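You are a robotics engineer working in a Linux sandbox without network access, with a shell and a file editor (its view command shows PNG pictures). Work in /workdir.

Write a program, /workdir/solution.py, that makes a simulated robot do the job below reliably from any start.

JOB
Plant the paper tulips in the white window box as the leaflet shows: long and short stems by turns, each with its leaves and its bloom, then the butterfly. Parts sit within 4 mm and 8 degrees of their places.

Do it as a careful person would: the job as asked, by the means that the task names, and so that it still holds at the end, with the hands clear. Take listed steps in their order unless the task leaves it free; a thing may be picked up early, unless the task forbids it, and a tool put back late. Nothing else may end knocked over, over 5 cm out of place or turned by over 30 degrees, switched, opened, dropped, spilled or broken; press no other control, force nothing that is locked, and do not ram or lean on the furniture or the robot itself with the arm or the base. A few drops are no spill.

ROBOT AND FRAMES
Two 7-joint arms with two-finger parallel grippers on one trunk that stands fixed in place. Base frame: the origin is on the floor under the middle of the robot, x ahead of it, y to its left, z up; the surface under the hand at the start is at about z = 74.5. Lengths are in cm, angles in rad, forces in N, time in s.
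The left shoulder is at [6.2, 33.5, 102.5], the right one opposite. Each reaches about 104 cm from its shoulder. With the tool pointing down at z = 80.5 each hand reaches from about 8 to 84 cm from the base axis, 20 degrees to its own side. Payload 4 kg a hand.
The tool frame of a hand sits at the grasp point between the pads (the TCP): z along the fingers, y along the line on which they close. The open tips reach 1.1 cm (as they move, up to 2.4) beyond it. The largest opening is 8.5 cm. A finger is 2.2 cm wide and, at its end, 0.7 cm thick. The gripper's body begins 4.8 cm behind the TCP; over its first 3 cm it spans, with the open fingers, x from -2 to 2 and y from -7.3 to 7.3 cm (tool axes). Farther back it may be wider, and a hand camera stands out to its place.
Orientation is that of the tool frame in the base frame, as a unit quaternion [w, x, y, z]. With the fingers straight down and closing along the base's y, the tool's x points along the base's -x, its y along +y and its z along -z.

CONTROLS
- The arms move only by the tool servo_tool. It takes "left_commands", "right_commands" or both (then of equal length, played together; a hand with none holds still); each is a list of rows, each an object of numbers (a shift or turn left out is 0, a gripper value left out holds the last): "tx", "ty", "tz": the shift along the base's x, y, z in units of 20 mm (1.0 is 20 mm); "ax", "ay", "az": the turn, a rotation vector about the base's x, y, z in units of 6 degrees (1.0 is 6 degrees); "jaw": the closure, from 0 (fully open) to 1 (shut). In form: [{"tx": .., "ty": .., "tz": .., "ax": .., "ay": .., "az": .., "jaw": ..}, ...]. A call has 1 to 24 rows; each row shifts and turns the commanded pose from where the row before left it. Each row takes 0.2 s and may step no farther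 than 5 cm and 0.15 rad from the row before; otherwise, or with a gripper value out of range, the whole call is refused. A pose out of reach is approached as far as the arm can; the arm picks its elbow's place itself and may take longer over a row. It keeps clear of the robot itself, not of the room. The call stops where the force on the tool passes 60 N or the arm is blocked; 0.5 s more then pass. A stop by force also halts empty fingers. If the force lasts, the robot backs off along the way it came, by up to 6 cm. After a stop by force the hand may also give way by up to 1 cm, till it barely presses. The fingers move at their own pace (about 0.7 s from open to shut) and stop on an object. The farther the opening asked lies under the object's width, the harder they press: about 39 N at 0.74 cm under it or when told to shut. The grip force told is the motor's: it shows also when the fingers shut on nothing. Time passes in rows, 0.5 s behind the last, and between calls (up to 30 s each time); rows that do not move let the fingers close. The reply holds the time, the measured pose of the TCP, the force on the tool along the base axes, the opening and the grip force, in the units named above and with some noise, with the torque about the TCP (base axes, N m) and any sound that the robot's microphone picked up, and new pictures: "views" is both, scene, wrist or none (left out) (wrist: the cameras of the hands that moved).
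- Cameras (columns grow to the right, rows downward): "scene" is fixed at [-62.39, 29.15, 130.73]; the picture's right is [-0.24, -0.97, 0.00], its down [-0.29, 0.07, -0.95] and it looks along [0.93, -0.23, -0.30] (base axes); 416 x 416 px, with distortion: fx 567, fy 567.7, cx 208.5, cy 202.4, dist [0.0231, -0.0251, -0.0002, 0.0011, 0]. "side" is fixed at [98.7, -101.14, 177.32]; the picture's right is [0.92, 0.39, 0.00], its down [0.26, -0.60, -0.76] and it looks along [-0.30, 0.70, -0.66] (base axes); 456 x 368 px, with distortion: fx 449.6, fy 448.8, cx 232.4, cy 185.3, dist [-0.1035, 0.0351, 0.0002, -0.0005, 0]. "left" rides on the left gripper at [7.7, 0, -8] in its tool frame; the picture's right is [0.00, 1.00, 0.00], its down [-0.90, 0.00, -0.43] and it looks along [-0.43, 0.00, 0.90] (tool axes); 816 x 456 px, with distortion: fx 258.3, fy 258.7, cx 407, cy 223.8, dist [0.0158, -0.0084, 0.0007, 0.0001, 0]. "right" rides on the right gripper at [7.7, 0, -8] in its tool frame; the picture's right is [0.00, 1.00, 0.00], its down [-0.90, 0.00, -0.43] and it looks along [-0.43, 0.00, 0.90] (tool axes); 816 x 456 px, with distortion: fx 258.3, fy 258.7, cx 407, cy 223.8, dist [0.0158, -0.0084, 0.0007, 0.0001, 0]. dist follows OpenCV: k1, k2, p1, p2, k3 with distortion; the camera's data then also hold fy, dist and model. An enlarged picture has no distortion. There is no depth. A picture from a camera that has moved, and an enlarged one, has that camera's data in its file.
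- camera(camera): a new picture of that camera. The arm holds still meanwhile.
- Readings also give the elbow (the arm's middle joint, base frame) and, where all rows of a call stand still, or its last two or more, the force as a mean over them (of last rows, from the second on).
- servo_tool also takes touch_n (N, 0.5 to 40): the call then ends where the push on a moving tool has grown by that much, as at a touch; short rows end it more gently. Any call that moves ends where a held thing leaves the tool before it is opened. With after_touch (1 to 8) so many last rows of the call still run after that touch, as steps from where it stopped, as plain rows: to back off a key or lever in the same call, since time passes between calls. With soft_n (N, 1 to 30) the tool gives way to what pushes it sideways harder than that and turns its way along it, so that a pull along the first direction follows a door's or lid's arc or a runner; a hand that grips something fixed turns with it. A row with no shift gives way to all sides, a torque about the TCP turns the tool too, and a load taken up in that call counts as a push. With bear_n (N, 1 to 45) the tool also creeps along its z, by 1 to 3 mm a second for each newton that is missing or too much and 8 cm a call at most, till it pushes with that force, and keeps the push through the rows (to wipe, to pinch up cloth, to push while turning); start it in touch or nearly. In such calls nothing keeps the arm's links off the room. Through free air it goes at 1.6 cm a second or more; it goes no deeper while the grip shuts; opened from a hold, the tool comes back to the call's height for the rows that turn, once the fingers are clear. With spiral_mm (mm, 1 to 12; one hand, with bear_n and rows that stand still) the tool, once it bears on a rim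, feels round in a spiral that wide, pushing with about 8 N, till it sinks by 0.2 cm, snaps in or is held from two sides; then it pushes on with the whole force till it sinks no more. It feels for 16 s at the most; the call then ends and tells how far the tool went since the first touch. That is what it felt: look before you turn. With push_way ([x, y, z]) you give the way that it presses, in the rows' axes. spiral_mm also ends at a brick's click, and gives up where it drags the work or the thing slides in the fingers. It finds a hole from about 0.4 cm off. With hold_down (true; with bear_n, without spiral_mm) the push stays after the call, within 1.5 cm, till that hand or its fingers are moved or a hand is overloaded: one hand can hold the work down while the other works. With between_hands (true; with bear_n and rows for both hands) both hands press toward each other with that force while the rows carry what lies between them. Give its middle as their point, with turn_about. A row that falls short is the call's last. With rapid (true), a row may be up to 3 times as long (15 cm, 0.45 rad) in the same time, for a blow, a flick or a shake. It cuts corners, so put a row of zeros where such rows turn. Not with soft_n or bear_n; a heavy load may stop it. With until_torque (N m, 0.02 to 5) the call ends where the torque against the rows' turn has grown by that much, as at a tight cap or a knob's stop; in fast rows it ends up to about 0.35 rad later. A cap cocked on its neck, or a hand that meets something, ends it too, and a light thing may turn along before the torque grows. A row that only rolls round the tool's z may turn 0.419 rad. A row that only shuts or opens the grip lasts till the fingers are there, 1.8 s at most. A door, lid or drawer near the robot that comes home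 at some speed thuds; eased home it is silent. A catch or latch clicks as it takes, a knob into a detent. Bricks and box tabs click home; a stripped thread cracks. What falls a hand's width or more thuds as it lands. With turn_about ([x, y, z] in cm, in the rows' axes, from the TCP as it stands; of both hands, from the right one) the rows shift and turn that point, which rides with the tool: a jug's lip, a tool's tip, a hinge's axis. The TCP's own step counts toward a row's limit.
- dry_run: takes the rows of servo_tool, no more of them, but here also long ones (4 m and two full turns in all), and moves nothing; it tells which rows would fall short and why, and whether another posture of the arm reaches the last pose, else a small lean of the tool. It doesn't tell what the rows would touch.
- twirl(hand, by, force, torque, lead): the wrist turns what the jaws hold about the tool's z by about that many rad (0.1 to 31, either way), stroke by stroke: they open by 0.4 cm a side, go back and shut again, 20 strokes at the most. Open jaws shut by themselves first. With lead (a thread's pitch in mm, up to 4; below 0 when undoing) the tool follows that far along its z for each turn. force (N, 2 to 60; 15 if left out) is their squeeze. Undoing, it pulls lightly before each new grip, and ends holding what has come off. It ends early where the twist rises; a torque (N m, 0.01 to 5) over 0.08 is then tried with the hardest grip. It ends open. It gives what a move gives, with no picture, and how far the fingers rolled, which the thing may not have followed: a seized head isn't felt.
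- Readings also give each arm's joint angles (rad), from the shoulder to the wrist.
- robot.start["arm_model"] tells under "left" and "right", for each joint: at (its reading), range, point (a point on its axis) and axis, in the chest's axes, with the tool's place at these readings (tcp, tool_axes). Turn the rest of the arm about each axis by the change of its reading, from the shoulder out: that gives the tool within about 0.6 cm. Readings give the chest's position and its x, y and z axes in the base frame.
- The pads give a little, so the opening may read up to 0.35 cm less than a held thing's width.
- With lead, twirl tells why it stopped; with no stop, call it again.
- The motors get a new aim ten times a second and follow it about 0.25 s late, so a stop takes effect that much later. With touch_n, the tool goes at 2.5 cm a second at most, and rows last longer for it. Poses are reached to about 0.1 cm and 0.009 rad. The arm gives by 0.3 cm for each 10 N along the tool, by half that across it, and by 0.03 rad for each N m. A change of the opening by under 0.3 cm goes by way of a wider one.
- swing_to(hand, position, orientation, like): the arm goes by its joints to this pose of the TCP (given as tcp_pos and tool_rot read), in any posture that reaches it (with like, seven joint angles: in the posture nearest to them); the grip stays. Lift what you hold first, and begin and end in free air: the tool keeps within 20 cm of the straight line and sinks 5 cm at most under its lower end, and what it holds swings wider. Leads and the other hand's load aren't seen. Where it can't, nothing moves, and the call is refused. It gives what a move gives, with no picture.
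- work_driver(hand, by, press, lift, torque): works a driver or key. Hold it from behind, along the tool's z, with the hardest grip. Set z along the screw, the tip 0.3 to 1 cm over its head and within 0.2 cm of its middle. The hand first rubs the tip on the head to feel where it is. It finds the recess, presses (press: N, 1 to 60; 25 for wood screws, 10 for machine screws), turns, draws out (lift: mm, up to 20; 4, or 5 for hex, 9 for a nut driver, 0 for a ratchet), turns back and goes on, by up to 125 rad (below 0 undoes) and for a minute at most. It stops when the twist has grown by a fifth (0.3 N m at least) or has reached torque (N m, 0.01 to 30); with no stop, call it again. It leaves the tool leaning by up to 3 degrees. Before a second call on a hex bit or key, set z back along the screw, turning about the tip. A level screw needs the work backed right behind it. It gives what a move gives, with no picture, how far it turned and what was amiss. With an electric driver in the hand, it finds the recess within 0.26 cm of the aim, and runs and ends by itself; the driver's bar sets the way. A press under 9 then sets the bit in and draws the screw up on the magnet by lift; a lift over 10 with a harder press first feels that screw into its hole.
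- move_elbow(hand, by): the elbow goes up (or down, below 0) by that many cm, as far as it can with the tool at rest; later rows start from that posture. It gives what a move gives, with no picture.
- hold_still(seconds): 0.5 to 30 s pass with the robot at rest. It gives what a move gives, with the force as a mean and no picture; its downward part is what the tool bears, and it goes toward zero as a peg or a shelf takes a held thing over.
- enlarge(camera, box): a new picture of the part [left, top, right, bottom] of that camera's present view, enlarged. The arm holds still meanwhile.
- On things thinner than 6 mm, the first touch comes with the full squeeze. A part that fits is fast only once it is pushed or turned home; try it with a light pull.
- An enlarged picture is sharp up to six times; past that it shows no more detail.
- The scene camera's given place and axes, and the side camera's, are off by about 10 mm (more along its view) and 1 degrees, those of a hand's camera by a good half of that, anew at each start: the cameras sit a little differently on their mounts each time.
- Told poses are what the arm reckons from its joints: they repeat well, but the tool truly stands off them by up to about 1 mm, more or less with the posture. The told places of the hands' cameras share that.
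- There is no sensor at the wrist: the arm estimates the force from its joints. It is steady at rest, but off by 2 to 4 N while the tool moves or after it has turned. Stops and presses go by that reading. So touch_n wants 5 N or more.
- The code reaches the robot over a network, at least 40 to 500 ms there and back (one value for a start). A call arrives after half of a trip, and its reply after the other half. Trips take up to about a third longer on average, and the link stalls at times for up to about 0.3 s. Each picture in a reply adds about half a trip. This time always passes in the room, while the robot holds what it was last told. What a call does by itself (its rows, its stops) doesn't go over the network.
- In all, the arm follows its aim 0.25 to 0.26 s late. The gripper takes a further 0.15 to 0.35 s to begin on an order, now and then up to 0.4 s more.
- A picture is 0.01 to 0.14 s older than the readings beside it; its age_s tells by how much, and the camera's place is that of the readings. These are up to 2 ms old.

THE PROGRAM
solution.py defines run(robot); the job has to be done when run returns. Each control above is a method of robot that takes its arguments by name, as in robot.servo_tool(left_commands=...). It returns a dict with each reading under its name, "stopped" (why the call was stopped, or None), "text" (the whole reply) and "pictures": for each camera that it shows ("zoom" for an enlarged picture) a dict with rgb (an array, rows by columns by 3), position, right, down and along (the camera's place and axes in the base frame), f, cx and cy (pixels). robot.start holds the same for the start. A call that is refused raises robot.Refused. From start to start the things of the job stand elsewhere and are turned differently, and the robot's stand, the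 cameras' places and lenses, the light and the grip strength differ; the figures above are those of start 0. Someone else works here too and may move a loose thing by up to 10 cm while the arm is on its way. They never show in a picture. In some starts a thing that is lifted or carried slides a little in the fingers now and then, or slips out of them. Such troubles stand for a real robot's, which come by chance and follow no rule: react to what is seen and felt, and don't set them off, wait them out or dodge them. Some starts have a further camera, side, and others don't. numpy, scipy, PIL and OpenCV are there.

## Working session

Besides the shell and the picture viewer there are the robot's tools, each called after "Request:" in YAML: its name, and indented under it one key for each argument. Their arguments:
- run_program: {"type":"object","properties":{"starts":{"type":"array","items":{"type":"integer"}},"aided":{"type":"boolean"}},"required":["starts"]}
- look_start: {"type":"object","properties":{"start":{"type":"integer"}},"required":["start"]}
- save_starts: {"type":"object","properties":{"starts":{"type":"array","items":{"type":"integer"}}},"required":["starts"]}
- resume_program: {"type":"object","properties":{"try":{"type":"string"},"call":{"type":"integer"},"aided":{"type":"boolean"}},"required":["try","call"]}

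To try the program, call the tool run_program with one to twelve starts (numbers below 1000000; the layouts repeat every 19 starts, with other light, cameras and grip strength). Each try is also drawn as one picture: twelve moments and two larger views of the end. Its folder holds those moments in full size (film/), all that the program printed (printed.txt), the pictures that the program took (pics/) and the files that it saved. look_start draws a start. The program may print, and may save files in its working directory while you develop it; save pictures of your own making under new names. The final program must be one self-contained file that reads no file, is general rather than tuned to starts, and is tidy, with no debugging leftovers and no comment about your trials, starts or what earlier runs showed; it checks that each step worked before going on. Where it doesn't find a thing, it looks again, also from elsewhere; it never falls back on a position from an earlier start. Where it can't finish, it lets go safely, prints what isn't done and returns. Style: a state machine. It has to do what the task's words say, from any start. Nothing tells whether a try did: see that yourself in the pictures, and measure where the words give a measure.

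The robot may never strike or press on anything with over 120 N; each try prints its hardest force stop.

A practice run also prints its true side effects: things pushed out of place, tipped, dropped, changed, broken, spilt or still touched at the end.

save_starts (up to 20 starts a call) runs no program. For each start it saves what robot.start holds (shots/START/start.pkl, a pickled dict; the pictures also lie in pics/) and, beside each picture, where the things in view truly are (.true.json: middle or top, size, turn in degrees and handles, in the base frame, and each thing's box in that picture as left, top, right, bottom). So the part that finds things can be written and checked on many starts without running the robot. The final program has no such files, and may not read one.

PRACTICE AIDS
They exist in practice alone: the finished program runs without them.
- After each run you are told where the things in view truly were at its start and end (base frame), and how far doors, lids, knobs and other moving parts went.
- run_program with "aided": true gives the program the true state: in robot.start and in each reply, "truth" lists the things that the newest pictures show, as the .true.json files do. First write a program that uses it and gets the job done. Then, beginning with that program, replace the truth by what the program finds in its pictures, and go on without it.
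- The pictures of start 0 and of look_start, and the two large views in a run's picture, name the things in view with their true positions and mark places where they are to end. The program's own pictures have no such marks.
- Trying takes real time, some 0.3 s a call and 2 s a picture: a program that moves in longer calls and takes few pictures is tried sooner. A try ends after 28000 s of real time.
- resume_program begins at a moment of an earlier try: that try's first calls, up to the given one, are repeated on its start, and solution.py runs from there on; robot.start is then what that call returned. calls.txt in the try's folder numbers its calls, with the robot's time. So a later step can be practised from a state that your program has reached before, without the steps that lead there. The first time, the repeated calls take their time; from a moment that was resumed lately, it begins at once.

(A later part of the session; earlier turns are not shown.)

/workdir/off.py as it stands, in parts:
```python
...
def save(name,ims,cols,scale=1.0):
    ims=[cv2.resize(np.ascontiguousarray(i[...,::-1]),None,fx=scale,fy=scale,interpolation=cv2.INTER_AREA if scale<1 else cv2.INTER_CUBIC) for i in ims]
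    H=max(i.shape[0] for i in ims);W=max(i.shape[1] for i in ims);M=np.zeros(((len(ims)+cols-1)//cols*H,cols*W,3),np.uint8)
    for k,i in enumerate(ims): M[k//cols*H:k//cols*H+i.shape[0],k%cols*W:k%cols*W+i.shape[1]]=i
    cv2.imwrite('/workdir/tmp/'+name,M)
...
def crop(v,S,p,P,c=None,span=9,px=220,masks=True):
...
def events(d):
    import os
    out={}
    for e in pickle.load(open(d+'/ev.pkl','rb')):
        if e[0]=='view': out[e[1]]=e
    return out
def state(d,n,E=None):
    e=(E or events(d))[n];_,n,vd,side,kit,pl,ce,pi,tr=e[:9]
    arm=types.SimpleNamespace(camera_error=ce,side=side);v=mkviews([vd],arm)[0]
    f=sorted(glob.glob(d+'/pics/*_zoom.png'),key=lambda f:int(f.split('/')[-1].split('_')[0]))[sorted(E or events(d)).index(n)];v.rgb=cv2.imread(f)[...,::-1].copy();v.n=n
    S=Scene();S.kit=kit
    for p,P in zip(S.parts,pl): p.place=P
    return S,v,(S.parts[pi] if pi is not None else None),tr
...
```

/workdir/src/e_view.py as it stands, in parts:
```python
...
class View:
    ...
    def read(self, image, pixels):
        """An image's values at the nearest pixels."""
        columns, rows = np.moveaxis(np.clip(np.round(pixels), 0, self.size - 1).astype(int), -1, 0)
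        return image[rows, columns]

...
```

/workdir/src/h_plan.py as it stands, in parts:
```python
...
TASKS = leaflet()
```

```bash
cd /workdir; awk '/^174|^177/,/^222/' runs/015_start4/log.txt | cut -c1-180; echo ...; awk '/^286/,/^353/' runs/015_start4/log.txt | cut -c1-180;  cat > t27.py <<'E'
exec(open('off.py').read())
ims=[]
for d,ns in (('runs/015_start8',(480,483,485,487,489,518,521)),('runs/015_start4',(473,478,482,486,488,491,493))):
    E=events(d)
    for n in ns:
        n=min(k for k in E if k>=n)
        S,v,p,tr=state(d,n,E);q=S.parts[14];P=S.kit@TASKS[14].place
        im=crop(v,S,q,P,span=4,px=180)
        if im is not None: cv2.putText(im,str(n),(2,170),0,.5,(255,255,0),1);ims.append(im)
save('a.png',ims,7)
E
OMP_NUM_THREADS=1 python t27.py
```

```text
177 396s verify choose err [ 1.57 -1.33 -1.25] tilt 55.9/0 yaw -129/47.0 
178 396s choose -> inspect [('leaf pair', array([ 51.7, -14.4,   0.9]))] 
178 410s inspect missing [] 
185 410s choose leaf pair [ 51.6 -14.5   1. ] cost 1.5 right w 2.55 tilt 22 az 3 
186 414s verify grasp err [ 1.54 -1.4  -1.41] tilt 59.6/0 yaw -132/47.0 
187 420s grasp width 2.55 
   held 193 None
190 423s lift SETBACK the leaf pair does not show in the fingers
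PRINT lift: the leaf pair does not show in the fingers
194 446s bring aim goal tilt 80 az 90 
   held 201 None
   held 202 None
199 447s aim SETBACK the leaf pair does not show in the fingers
PRINT aim: the leaf pair does not show in the fingers
203 455s bring aim goal tilt 80 az 90 
   held 208 None
   held 209 None
206 456s aim SETBACK the leaf pair does not show in the fingers
PRINT aim: the leaf pair does not show in the fingers
   stop 212 the force on the tool changed by as much [65.91 -8.08 85.41] [-3.6 -1.1  0. ]
212 474s release 0 [array([0.9, 0.8])] err [ 3.53 -3.89  0.88] tilt 0.1/0 yaw -44/135.0 
215 474s choose -> inspect [('long stem', array([11. ,  0. ,  9.1])), ('long stem', array([22.1,  0.1,  9. ])), ('leaf pair', array([10.8, -0.2,  8.1]))] 
215 490s inspect missing [] 
222 490s choose leaf pair [37.4  6.7  2.8] cost 6.9 right w 0.7 tilt 48 az 92 cpu 29
...
286 665s choose leaf pair [ 34.  -12.6   2.8] cost 0.5 right w 2.55 tilt 54 az 55 
287 668s verify grasp err [-0.11  0.05  0.05] tilt 0.0/0 yaw -79/-79.0 
288 675s grasp width 2.55 
   held 295 75/4 0.98 foot [0.02 0.01 0.01] rot [-0.4  0.1 -0.4] err [-0.04  0.11 -0.02] tilt 0.7/1 yaw -79/-79.0
295 689s bring aim goal tilt 55 az 89 
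   held 301 70/5 0.95 foot [ 0.01 -0.    0.01] rot [-0.2 -0.2 -0.5] err [-0.03  0.06 -0.03] tilt 0.5/1 yaw -45/-45.0
299 690s aim mouth [-0.04  0.06  9.51] 
307 707s push_home release left [-0.03  0.06 -0.02] f [ 0.5 -0.1  1.1] 
310 712s release 1 [array([0.04, 0.47])] err [0.03 0.03 0.05] tilt 0.3/0 yaw -45/-45.0 
313 712s choose -> inspect [('long stem', array([11.1,  0.2,  9. ]))] 
313 738s inspect missing [] 
325 738s choose SETBACK no way to fetch a leaf pair
PRINT choose: no way to fetch a leaf pair
325 738s choose yellow bloom [ -1.2 -20.9   2.5] cost 0.5 right w 3.55 tilt 30 az -1 
326 744s verify grasp err [-0.06  0.04  0.03] tilt 0.1/0 yaw -47/43.0 
327 752s grasp width 3.56 
   held 335 67/22 1.00 foot [-0.01 -0.01  0.01] rot [-0.1 -0.2 -0. ] err [ 0.02  0.07 -0.01] tilt 0.2/1 yaw -47/43.0
335 760s bring aim goal tilt 30 az -1 
   held 338 62/25 1.00 foot [ 0.02 -0.02  0.  ] rot [-0.  -0.1  0. ] err [-0.02  0.04 -0.02] tilt 0.3/0 yaw -45/44.0
336 760s aim mouth [-0.03 -0.04  2.  ] 
   stop 347 the force on the tool changed by as much [63.99 -1.17 91.02] [-0.1 -0.4  1.5]
344 775s push_home release left [ 0.17  0.13 -0.  ] f [-0.1 -0.4  1.5] 
347 780s release 1 [array([0.04, 2.06])] err [-0.1   0.03  0.03] tilt 0.8/0 yaw -43/45.0 
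350 780s choose SETBACK no way to fetch a purple bloom
PRINT choose: no way to fetch a purple bloom
350 780s choose red bloom [15.4 -9.4  2.4] cost 1.2 right w 3.55 tilt 44 az 131 
354 795s verify grasp err [0.01 0.03 0.02] tilt 0.0/0 yaw -94/86.0 
355 803s grasp width 3.52 
   held 364 74/26 0.96 foot [-0.17 -0.06 -0.02] rot [ 1.3 -5.3  1.7] err [ 0.01 -0.11  0.15] tilt 5.3/0 yaw -96/86.0
   refused 367 swing_to it found no way there; nothing moved
364 821s bring aim goal tilt 45 az 0 
   held 370 67/14 0.96 foot [ 0.04 -0.03 -0.02] rot [ 0.1  0.1 -0.3] err [-0.01  0.08  0.05] tilt 0.2/0 yaw 135/-45.0
368 822s aim mouth [-0.1  -0.08  2.  ] 
   stop 379 the force on the tool changed by as much [59.91  2.72 93.8 ] [-0.1 -0.7  2.3]
376 836s push_home release left [ 0.13  0.01 -0.03] f [-0.1 -0.7  2.3] 
379 841s release 1 [array([0.02, 1.29])] err [-0.    0.07  0.02] tilt 1.2/0 yaw 135/-45.0 
382 841s choose pink bloom [26.9 -8.2  2.5] cost 0.5 right w 3.55 tilt 44 az 63 
384 849s verify grasp err [-0.06  0.04 -0.  ] tilt 0.1/0 yaw 108/-162.0 
385 856s grasp width 3.52 
   held 392 58/7 1.00 foot [ 0.04 -0.   -0.02] rot [-0.1  0.1  0. ] err [-0.06  0.01  0.07] tilt 0.1/0 yaw 108/-162.0
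392 865s bring aim goal tilt 45 az 0 
   held 395 49/9 1.00 foot [-0.02  0.06 -0.04] rot [0.1 0.  0. ] err [-0.08  0.06  0.  ] tilt 0.1/0 yaw 45/134.0
393 866s aim mouth [-0.31  0.26  2.01] 
   stop 404 the force on the tool changed by as much [67.68 -4.99 93.73] [0.9 0.1 0.8]
401 881s push_home release left [ 0.09 -0.    0.05] f [0.9 0.1 0.8] 
404 885s release 1 [array([0.72, 1.48])] err [-0.27  0.3   0.67] tilt 1.5/0 yaw 45/134.0 
407 885s choose -> inspect [('pink bloom', array([10.7, -0. , 18.1]))] 
407 906s inspect missing [] 
417 906s choose orange bloom [ 12.2 -19.8   2.4] cost 0.5 right w 3.55 tilt 44 az 146 
420 915s verify grasp err [-0.04  0.05  0.03] tilt 0.0/0 yaw -78/12.0 
421 922s grasp width 3.56 
   held 428 78/26 1.00 foot [-0.11 -0.06 -0.04] rot [ 1.  -5.   0.8] err [ 0.05 -0.1   0.12] tilt 5.1/0 yaw -80/12.0
428 930s bring aim goal tilt 44 az 90 
   held 431 70/14 1.00 foot [ 0.04 -0.   -0.01] rot [ 0.2  0.1 -0.1] err [ 0.01  0.09 -0.04] tilt 0.2/0 yaw -135/-45.0
429 931s aim mouth [0.05 0.59 2.02] 
   stop 433 the force on the tool changed by as much [ 75.55 -13.8   95.81] [0.7 0.5 0.5]
431 938s insert try_again left [0.12 0.64 2.8 ] f [ 0.9 -0.2 -1.7] 
PRINT the orange bloom did not go home
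   held 437 69/15 1.00 foot [ 0.03  0.04 -0.  ] rot [-0.1  0.   0.1] err [-0.01  0.11 -0.01] tilt 0.2/0 yaw -135/-45.0
435 940s aim mouth [0.05 0.59 2.02] 
   stop 443 the force on the tool changed by as much [ 75.5  -13.77  95.82] [-0.8  0.2  2.1]
   stop 447 the force on the tool changed by as much [ 75.69 -13.76  95.8 ] [0.3 0.7 1.5]
   stop 450 the force on the tool changed by as much [ 75.69 -13.56  95.8 ] [-0.4  0.2  1.5]
   stop 455 the force on the tool changed by as much [ 75.36 -13.54  95.81] [-1.2 -0.5  2.1]
   stop 462 the force on the tool changed by as much [ 75.31 -13.81  95.82] [0.2 0.8 1.8]
   stop 470 the force on the tool changed by as much [ 75.41 -14.39  93.82] [-0.4 -0.5  1.4]
467 989s push_home release left [ 0.    0.03 -0.04] f [-0.4 -0.5  1.4] 
470 994s release 1 [array([0.65, 0.63])] err [-0.02  0.71 -0.24] tilt 0.1/0 yaw -134/-45.0 
473 994s choose -> inspect [('orange bloom', array([21.6,  0.5, 17.2]))] 
473 1024s inspect missing [] 
486 1024s choose orange bloom [22.  -0.1 17.5] cost 9.4 right w 3.55 tilt 16 az 87 cpu 5
487 1034s verify choose err [-0.09  0.06 -0.02] tilt 104.1/0 yaw -45/-45.0 
488 1034s choose -> inspect [('orange bloom', array([22. , -0.1, 17.5]))] 
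488 1048s inspect missing ['orange bloom'] 
495 1048s choose -> hunt [] 
495 1089s hunt missing ['orange bloom'] cpu 6
508 1089s choose -> hunt [] 
508 1126s hunt missing [] cpu 6
521 1126s choose orange bloom [21.7  0.4 17.1] cost 0.3 right w 3.55 tilt 30 az 94 
522 1132s verify choose err [-0.01  0.56 -0.32] tilt 1.6/0 yaw -133/-45.0 
523 1132s choose -> inspect [('orange bloom', array([21.7,  0.4, 17.1]))] 
523 1151s inspect missing ['orange bloom'] 
533 1151s choose -> hunt [] 
533 1188s hunt missing ['orange bloom'] cpu 4
546 1188s choose -> hunt [] 
546 1211s hunt missing ['orange bloom'] cpu 5
555 1211s choose -> hunt [] 
555 1229s hunt missing [] cpu 5
564 1229s choose butterfly [-12.   15.2   0.7] cost 11.6 right w 0.8 tilt 38 az 30 cpu 20
565 1257s verify grasp err [-0.08  0.07 -0.02] tilt 85.6/87 yaw 56/-124.0 
566 1263s grasp width 0.81 
   held 572 70/6 0.47 foot [ 0.05 -0.14 -0.01] rot [ 0.3  0.4 -0. ] err [0.02 0.06 0.01] tilt 86.0/87 yaw 56/-124.0
572 1277s bring aim stage [-14.  -16.5   0. ] up 1.00 tilt 49 az -15 
   held 576 49/27 0.47 foot [ 0.08 -0.1   0.1 ] rot [ 0.4 -1.2  0. ] err [-0.01  0.11 -0.05] tilt 1.4/1 yaw -135/44.0
574 1278s aim mouth [ 0.16 -0.2   2.65] 
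   stop 582 the force on the tool changed by as much [38.11  1.81 83.11] [-0.5 -1.3  0.3]
580 1290s push_home release left [ 0.14 -0.2  -0.04] f [-0.5 -1.3  0.3] 
582 1295s release 1 [] err [-0.03  0.02 -0.04] tilt 4.5/3 yaw -136/45.0 
585 1295s choose butterfly [-13.2 -16.5   6.9] cost 1.0 right w 0.8 tilt 74 az 164 
587 1302s verify grasp err [-0.1   0.1  -0.03] tilt 3.1/3 yaw -136/45.0 
588 1309s grasp width 0.81 
   held 594 99/10 0.96 foot [-0.   -0.11 -0.06] rot [ 0.7 -0.1  0.4] err [-0.1   0.09  0.  ] tilt 3.1/3 yaw -135/45.0
594 1327s bring aim goal tilt 69 az 75 
   held 600 105/11 1.00 foot [-0.03 -0.17 -0.12] rot [0.6 0.1 0.3] err [0.   0.11 0.05] tilt 0.4/0 yaw 135/-45.0
598 1328s aim mouth [0.  0.  3.5] 
   stop 608 the force on the tool changed by as much [ 79.13 -18.28  82.3 ] [ 0.7 -0.1  0.8]
606 1343s push_home release left [0.04 0.1  0.01] f [ 0.7 -0.1  0.8] 
608 1347s release 1 [array([0.03, 0.53])] err [-0.06  0.05  0.03] tilt 0.2/0 yaw 135/-45.0 
611 1347s choose -> finish [] 
PRINT Not done: leaf pair at hole 5, purple bloom at hole 4
```

View /workdir/tmp/a.png

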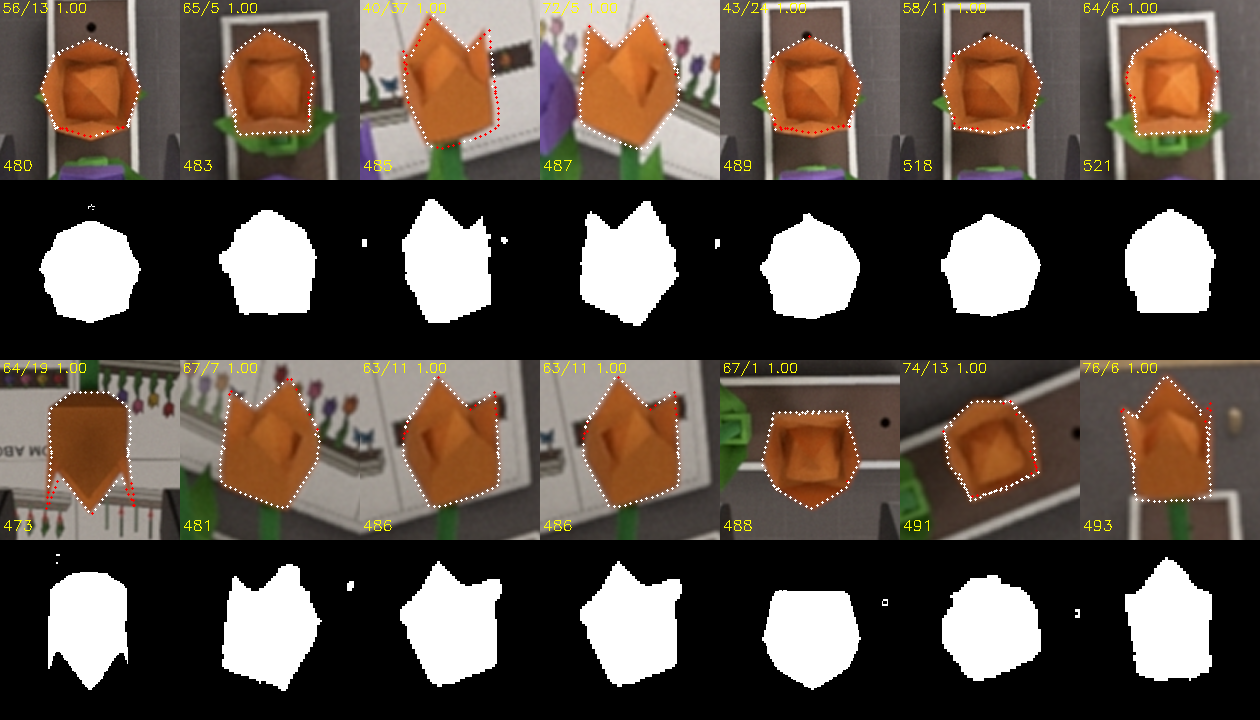

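```bash
cd /workdir; wc -l src/*; cat build.sh brief.sh; cat src/a_geometry.py src/c_kit.py
```

```text
   141 src/a_geometry.py
   139 src/b_robot.py
   264 src/c_kit.py
   281 src/d_arm.py
   112 src/e_view.py
   102 src/f_box.py
   328 src/g_fit.py
   325 src/h_plan.py
   120 src/i_watch.py
   422 src/j_job.py
  2234 total
#!/bin/bash
cd /workdir; cat src/[a-z]_*.py > solution.py
[ "$1" = final ] || cat dev_tail.py >> solution.py
python -c "import ast;ast.parse(open('solution.py').read())"; python -m pyflakes solution.py 2>/dev/null | head; wc -l solution.py
#!/bin/bash
# only the unusual lines of a run's log
for d in "$@"; do echo "== $d"; grep -v "^   held\|^   stop.*changed by as much\| aim \| grasp width\| push_home release\|verify grasp\|bring aim goal\|cost [01]\.\| release 1 \[array(\[0\.[01]\| lift \| take_arm\| approach" $d/log.txt | cut -c1-${W:-170}; done
"""Plants the paper tulips in the window box as the leaflet shows.

A state machine finds the box, calibrates the hand camera on its holes and locates every part
by fitting its shape to the pictures. It then fetches, checks and seats one part after another.
Lengths are in cm and poses are 4 x 4 matrices in the base frame, unless a name says otherwise.
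"""
from collections import Counter
from dataclasses import dataclass, field, replace
from functools import cached_property, lru_cache
from heapq import heappop, heappush
from itertools import chain, combinations, islice, product

import cv2
import numpy as np
from scipy import ndimage
from scipy.optimize import least_squares
from scipy.spatial import ConvexHull, cKDTree
from scipy.spatial.transform import Rotation

# ---------------------------------------------------------------------------------------------
# Geometry

X, Y, Z = np.eye(3)
SIGNS = np.array(list(product((-1, 1), repeat=3)))


def length(vectors):
    return np.linalg.norm(vectors, axis=-1)


def unit(vectors):
    vectors = np.asarray(vectors, float)
    return vectors / np.maximum(length(vectors), 1e-9)[..., None]


def pose(position=(0, 0, 0), axes=np.eye(3)):
    result = np.eye(4)
    result[:3, :3], result[:3, 3] = axes, position
    return result


def turn(axis, degrees):
    return pose(axes=Rotation.from_rotvec(np.radians(degrees) * np.asarray(axis)).as_matrix())


def frame(position, y, z):
    """The pose with this z axis and the y axis nearest to y."""
    z = unit(z)
    x = unit(np.cross(y, z))
    return pose(position, np.column_stack([x, np.cross(z, x), z]))


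def inverse(poses):
    return np.linalg.inv(poses)


def carry(poses, points):
    """Points of a frame, or of each of many frames, in the frame that holds it."""
    points = np.asarray(points, float)
    if poses.ndim == 2:
        return points @ poses[:3, :3].T + poses[:3, 3]
    return points @ poses[:, :3, :3].transpose(0, 2, 1) + poses[:, None, :3, 3]


def moved(poses, shift):
    result = poses.copy()
    result[..., :3, 3] += shift
    return result


def backed(poses, distance):
    """Tool poses drawn back along the fingers."""
    return moved(poses, -distance * poses[..., :3, 2])


def rotation_between(start, end):
    return Rotation.from_matrix(end[:3, :3] @ start[:3, :3].T).as_rotvec()


def angle_between(first, second):
    trace = (first[..., :3, :3] * second[..., :3, :3]).sum((-1, -2))
    return np.degrees(np.arccos(np.clip((trace - 1) / 2, -1, 1)))


def twisted(start, step, about):
    """A pose after a small shift (step[:3]) and a turn (step[3:]) about a point."""
    axes = Rotation.from_rotvec(step[3:]).as_matrix()
    return pose(about + step[:3] - axes @ about, axes) @ start


def straight_path(stops, pace, swivel=0.12):
    """Poses along straight lines through the stops, the first included."""
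    path = [stops[0]]
    for start, end in zip(stops, stops[1:]):
        step = np.r_[end[:3, 3] - start[:3, 3], rotation_between(start, end)]
        count = int(max(1, np.ceil(length(step[:3]) / pace), np.ceil(length(step[3:]) / swivel)))
        path += [twisted(start, step * (i + 1) / count, start[:3, 3]) for i in range(count)]


def line(start, end, spacing):
    count = int(np.ceil(length(np.subtract(end, start)) / spacing)) + 1
    return np.linspace(start, end, max(count, 2))


def block(low, high, within=np.eye(4)):
    """A box, as its pose and half sizes, from two opposite corners in a frame."""
    low, high = np.array(low, float), np.array(high, float)
    return within @ pose((low + high) / 2), np.abs(high - low) / 2


class Boxes:
    """A set of solid boxes."""

    def __init__(self, blocks):
        self.blocks = list(blocks)
        frames = inverse(np.array([place for place, _ in self.blocks]))
        self.axes = frames[:, :3, :3].transpose(1, 0, 2).reshape(-1, 3).astype(np.float32)
        self.origins = frames[:, :3, 3].T.reshape(-1, 1).astype(np.float32)
        self.halves = np.array([half for _, half in self.blocks], np.float32).T[:, :, None]
        self.corners = np.vstack([carry(place, SIGNS * half) for place, half in self.blocks])

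    def local(self, points):
        flat = np.asarray(points, np.float32).reshape(-1, 3)
        return (self.axes @ flat.T + self.origins).reshape(3, len(self.blocks), len(flat))

    def gap(self, points):
        """Each point's distance from the nearest box, below zero inside one."""
        beyond = np.abs(self.local(points)) - self.halves
        outside = np.sqrt((np.maximum(beyond, 0) ** 2).sum(0))
        return (outside + np.minimum(beyond.max(0), 0)).min(0).reshape(np.shape(points)[:-1])

    def hide(self, eye, points, spare=0.4):
        """Whether a box lies between the eye and each point."""
        start = self.local(eye)
        way = self.local(points) - start + 1e-6
        first, second = (-self.halves - start) / way, (self.halves - start) / way
        enter, leave = np.minimum(first, second).max(0), np.maximum(first, second).min(0)
        return ((enter < leave) & (enter > 0) & (enter < 1 - spare / length(points - eye))).any(0)


# ---------------------------------------------------------------------------------------------
# The kit. Its frame lies on the mat under hole 1, with x along the row and y toward the leaflet.

SURFACE_HEIGHT = 74.5
MAT_THICKNESS = 0.9
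SOIL_LEVEL, HOLE_DEPTH, SOCKET_DEPTH = 4.5, 3.5, 2.0
HOLES = np.array([(x, 0, SOIL_LEVEL) for x in (0, 5.5, 11, 16.5, 22, 27.7)])
RACK_LEVEL = 2.65
RACK_HOLES = np.array([(-14, y, RACK_LEVEL) for y in np.arange(-16.5, 9, 5)])
PEGS = [(x, -15) for x in np.arange(-0.5, 28, 7)] + [(40.8, y) for y in np.arange(-17, 10, 6.5)]
MAT = ((-23.3, -22.3, -MAT_THICKNESS), (49.6, 31, 0))
WINDOW_BOX = ((-3.5, -3.5, 0), (30.8, 3.5, SOIL_LEVEL + 0.1))
RACK = ((-15.5, -18.7, 0), (-12.5, 10.7, RACK_LEVEL))
TABLE = ((-24.8, -23.8, -40), (52.2, 34, -MAT_THICKNESS))
NEXT_TABLE = ((52.2, -44, -40), (140, 34, -2.9))
CHEST = ((-20, -47, 0), (17, 47, 74.5))
WALL = ((-200, 34, -75), (200, 80, 150))
CLOTH = (((57.3, 1.5, -3), (80, 16, 7)), ((60, -5, -3), (80, 1.5, 5)))
LEAFLET_FOOT = ((-7.2, 11.2, 0), (34.6, 30.8, 0.25))
LEAFLET_LEAN = pose((0, 11, 0)) @ turn(X, -30)
LEAFLET = (((-7.2, 0, 0), (34.6, 0.7, 30.5)), ((1.0, 0, 0), (26.4, 12, 30.5)))
BLOOM_ORDER = ("red", "yellow", "pink", "purple", "orange")


class Shape:
    """A kind of part: its convex pieces, the turns that leave it as it was, a point in its thick,
    and the ways that point down when it rests on a table."""

    def __init__(self, pieces, symmetries, core, downs):
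        self.pieces = [np.array(piece, float) for piece in pieces]
        self.symmetries, self.core = np.array(symmetries), np.array(core)
        self.rests = [inverse(frame((0, 0, 0), X + 2 * Y, -np.array(down))) for down in downs]
        self.corners = np.vstack(self.pieces)
        self.skin = self.sample(0.2)
        self.points = self.thin_out(np.vstack([self.corners, self.skin]), 0.55)
        self.middle = self.skin.mean(0)
        self.radius = length(self.corners - self.middle).max()

    def sample(self, spacing):
        points = []
        for piece in self.pieces:
            for a, b, c in piece[ConvexHull(piece).simplices]:
                points += [line(a, end, spacing) for end in line(b, c, spacing)]
        return self.thin_out(np.vstack(points), spacing)

    @staticmethod
    def thin_out(points, spacing):
        """Some of the points, earlier ones by choice, with none of the rest farther than the spacing."""
        kept, tree = np.ones(len(points), bool), cKDTree(points)
        for i, point in enumerate(points):
            if kept[i]:
                kept[tree.query_ball_point(point, spacing)] = False
                kept[i] = True
        return points[kept]

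    def distance(self, first, second):
        """How far the shape's corners are apart at two places, at most, with its symmetries allowed for."""
        return length(carry(first @ self.symmetries, self.corners) - carry(second, self.corners)).max(1).min()

    def most_like(self, place, other):
        """Of the poses that put the shape at this place, the one that is turned most like the other."""
        alike = place @ self.symmetries
        return alike[angle_between(alike, other).argmin()]


def turns_about_z(count):
    return [turn(Z, 360 * i / count) for i in range(count)]


def round_piece(*rings):
    angles = np.radians(np.arange(0, 360, 22.5))
    return [(r * np.cos(a), r * np.sin(a), z) for r, z in rings for a in angles]


def square_piece(*rings):
    return [(x * half, y * half, z) for half, z in rings for x in (-1, 1) for y in (-1, 1)]


def stem_shape(size):
    rod = round_piece((0.33, 0), (0.5, 0.4), (0.5, size - 0.4), (0.33, size))
    ends = (np.eye(4), pose((0, 0, size)) @ turn(X, 180))
    return Shape([rod], [end @ spin for end in ends for spin in turns_about_z(24)], (0, 0, size / 2), [-Z, X])


def leaf_shape():
    half = np.array([(0, 3.41, 7.0), (1.3, 1.67, 4.43), (1.03, 1.03, 2.4), (0, 0.92, 0.86)])
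    half = np.vstack([half, half + (0, 0.08, -0.03)])
    blades = [half * (x, y, 1) for x in (-1, 1) for y in (-1, 1)]
    sleeve = square_piece((0.88, 0), (1.03, 2.8))
    return Shape([sleeve] + blades, turns_about_z(2), (0, 0, 1.5), [-Z, (1, 0, -0.1), (0, 0.94, -0.35)])


def bloom_shape():
    body = square_piece((0.85, 0), (1.65, 1.15), (1.65, 2.25), (1.55, 3.03))
    bud = square_piece((0.9, 3.03)) + [(0, 0, 4.73)]
    petal = [(1.85, 0, 5.0), (1.55, 1.55, 3.03), (1.55, -1.55, 3.03), (1.65, 0, 2.25), (1.1, 0, 3.03)]
    petals = [carry(spin, petal) for spin in turns_about_z(4)]
    return Shape([body, bud] + petals, turns_about_z(4), (0, 0, 2.2), [-Z, (1, 0, -0.05), Z])


def butterfly_shape():
    stick = round_piece((0.24, 0), (0.4, 0.4), (0.4, 9.85))
    upper = np.array([(0.2, 0.55, 10.32), (2.49, 1.18, 11.77), (2.19, 1.13, 9.6), (0.2, 0.55, 9.3)])
    lower = np.array([(0.2, 0.55, 9.15), (1.8, 1.02, 9.4), (1.89, 1.05, 8.0), (0.71, 0.7, 7.42)])
    wings = [np.vstack([wing, wing + (0, 0.14, 0)]) * (x, 1, 1) for wing in (upper, lower) for x in (-1, 1)]
    return Shape([stick] + wings, [np.eye(4)], (0, 0.8, 9.7), [-Z, (0, 0.99, -0.1), (0.55, -0.83, 0), (-0.55, -0.83, 0)])


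LONG_STEM, SHORT_STEM = stem_shape(16), stem_shape(13)
LEAF, BLOOM, BUTTERFLY = leaf_shape(), bloom_shape(), butterfly_shape()
STEMS = (LONG_STEM, SHORT_STEM)
RODS = (*STEMS, BUTTERFLY)


@dataclass(eq=False)
class Part:
    """One loose part: its place (None when that is unknown), the sights that bear it out,
    and the viewpoints from which this place has been doubted."""
    name: str
    shape: Shape
    colour: str
    place: np.ndarray = None
    sights: list = field(default_factory=list)
    doubted: bool = False
    alarms: list = field(default_factory=list)

    @property
    def leeway(self):
        """How far off its outline may seem, which grows with each false alarm."""
        return 0.1 * min(len(self.alarms), 3)

    @property
    def middle(self):
        return carry(self.place, self.shape.middle)

    @property
    def points(self):
        return carry(self.place, self.shape.points)

    def doubt(self, view):
        """Doubts the place on account of a view, unless a view from there has raised a false alarm before."""
        if all(length(view.eye - eye) > 4 for eye in self.alarms):
            self.doubted = True
            self.alarms.append(view.eye)

    def keep(self, sight):
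        """Adds a sight, and beyond six drops the one that tells least."""
        self.sights.append(sight)
        if len(self.sights) > 6:
            rays = np.array([sight.view.eye - self.middle for sight in self.sights])
            apart = length(unit(rays)[:, None] - unit(rays)) + 9 * np.eye(len(rays))
            del self.sights[(apart.min(1) / length(rays))[:-1].argmin()]


def kit_parts():
    parts = [Part("long stem", LONG_STEM, "green") for _ in range(3)]
    parts += [Part("short stem", SHORT_STEM, "green") for _ in range(2)]
    parts += [Part("leaf pair", LEAF, "green") for _ in range(5)]
    parts += [Part(f"{colour} bloom", BLOOM, colour) for colour in BLOOM_ORDER]
    return parts + [Part("butterfly", BUTTERFLY, "blue")]


@lru_cache(maxsize=None)
def fixture_points():
    """The kit's thin and sharp fixtures as points: pegs, upper edges, and the leaflet's free sides."""
    points = [line((x, y, 0.3), (x, y, 1.8), 0.8) + 0.3 * SIGNS[i] * (1, 1, 0) for x, y in PEGS for i in (0, 2, 4, 6)]
    for low, high in (WINDOW_BOX, RACK):
        ring = [(low[0], low[1]), (high[0], low[1]), (high[0], high[1]), (low[0], high[1])]
        points += [line((*a, high[2]), (*b, high[2]), 1.0) for a, b in zip(ring, ring[1:] + ring[:1])]
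    (left, _, _), (right, thickness, top) = LEAFLET[0]
    sheet = [line((left, 0, top), (right, 0, top), 1.5)]
    sheet += [line((x, thickness / 2, 0), (x, thickness / 2, top), 0.6) for x in (left, right)]
    sheet += [line((x, 0, 0), (x, 0, top), 2.0) for inset in (1.5, 3.5, 6) for x in (left + inset, right - inset)]
    return np.vstack([*points, carry(LEAFLET_LEAN, np.vstack(sheet))])


class Obstacles:
    """What a hand has to keep clear of: solid boxes and clouds of points."""

    def __init__(self, blocks, points=()):
        self.solids = Boxes(blocks)
        self.points = np.vstack([np.full((1, 3), 1e3), *points]).astype(np.float32)
        self.tree = cKDTree(self.points)

    def gap(self, points):
        return np.minimum(self.solids.gap(points), self.tree.query(points, distance_upper_bound=9)[0])

    def hand_gap(self, tools, opening, load=None):
        """The least gap round the hand at each tool pose. A load is given by points in the tool frame.

        The finger tips may come closer to a solid than the rest, so their gap counts fourfold."""
        hand = hand_shape(round(float(opening), 1))
        probes = hand.corners
        if load is not None:
            probes = np.vstack([probes, load])
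            hand = Boxes(hand.blocks + [bounding_block(load)])
        weights = np.where(np.arange(len(probes)) < 4 * len(SIGNS), 4, 1)
        gaps = np.empty(len(tools))
        for some in np.array_split(np.arange(len(tools)), len(tools) // 200 + 1):
            gaps[some] = (self.solids.gap(carry(tools[some], probes)) * weights).min(1)
            some = some[gaps[some] > -2]
            gaps[some] = np.minimum(gaps[some], cloud_gap(hand, tools[some], self.points))
        return gaps

    def arm_gap(self, tools, elbows):
        wrists = backed(tools, HAND_LENGTH)[:, None, :3, 3]
        probes = wrists + np.linspace(0, 1, 6)[:, None] * (elbows[:, None] - wrists)
        return self.gap(probes).min(1) - ARM_RADIUS


def bounding_block(points):
    middle = points.mean(0)
    within = pose(middle, np.linalg.svd(points - middle, full_matrices=False)[2].T)
    local = carry(inverse(within), points)
    return block(local.min(0), local.max(0), within)


def cloud_gap(boxes, tools, points, enough=3.0):
    """The least gap between boxes that ride on the tool and a cloud of points, for each tool pose."""
    local = carry(inverse(tools).astype(np.float32), points)
    near = ((local > boxes.corners.min(0) - enough) & (local < boxes.corners.max(0) + enough)).all(-1)
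    gaps = np.full(near.shape, enough, np.float32)
    gaps[near] = boxes.gap(local[near])
    return np.minimum(gaps.min(1), enough)


class Scene:
    """What is known of the table."""

    def __init__(self):
        self.kit = None
        self.parts = kit_parts()

    def located(self, but=()):
        return [part for part in self.parts if part.place is not None and part not in but]

    def missing(self):
        return [part for part in self.parts if part.place is None]

    def fixtures(self):
        """The fixed things as boxes, the low ones first."""
        level = (MAT, LEAFLET_FOOT, NEXT_TABLE, TABLE, WINDOW_BOX, RACK, WALL, *CLOTH)
        solids = [block(*corners, self.kit) for corners in level]
        return solids + [block(*corners, self.kit @ LEAFLET_LEAN) for corners in LEAFLET] + [block(*CHEST)]

    def screens(self):
        """The fixed things that can hide a part."""
        return Boxes(self.fixtures()[3:])

    def obstacles(self, but=(), keep_above=None, more=()):
        if self.kit is None:
            return Obstacles([block((-200, -200, 0), (200, 200, SURFACE_HEIGHT + 25))])
        solids = self.fixtures()
        if keep_above is not None:
            solids.append(block((TABLE[0][0] - 8, -50, -60), (*NEXT_TABLE[1][:2], keep_above), self.kit))
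        return Obstacles(solids, [carry(self.kit, fixture_points()), *(part.points for part in self.located(but)), *more])

    def mouth(self, part, place):
        """The upper end of the hole or stem that a part at this place is in or on, or None."""
        ends = list(carry(self.kit, np.vstack([HOLES, RACK_HOLES])))
        if part.shape not in RODS:
            ends = [carry(stem.place, 2 * stem.shape.core) for stem in self.located() if stem.shape in STEMS]
        ends = [end for end in ends if length((end - place[:3, 3])[:2]) < 0.9 and end[2] > place[2, 3] > self.kit[2, 3] - 0.5]
        return ends[0] if ends and place[2, 2] > 0.95 else None
```

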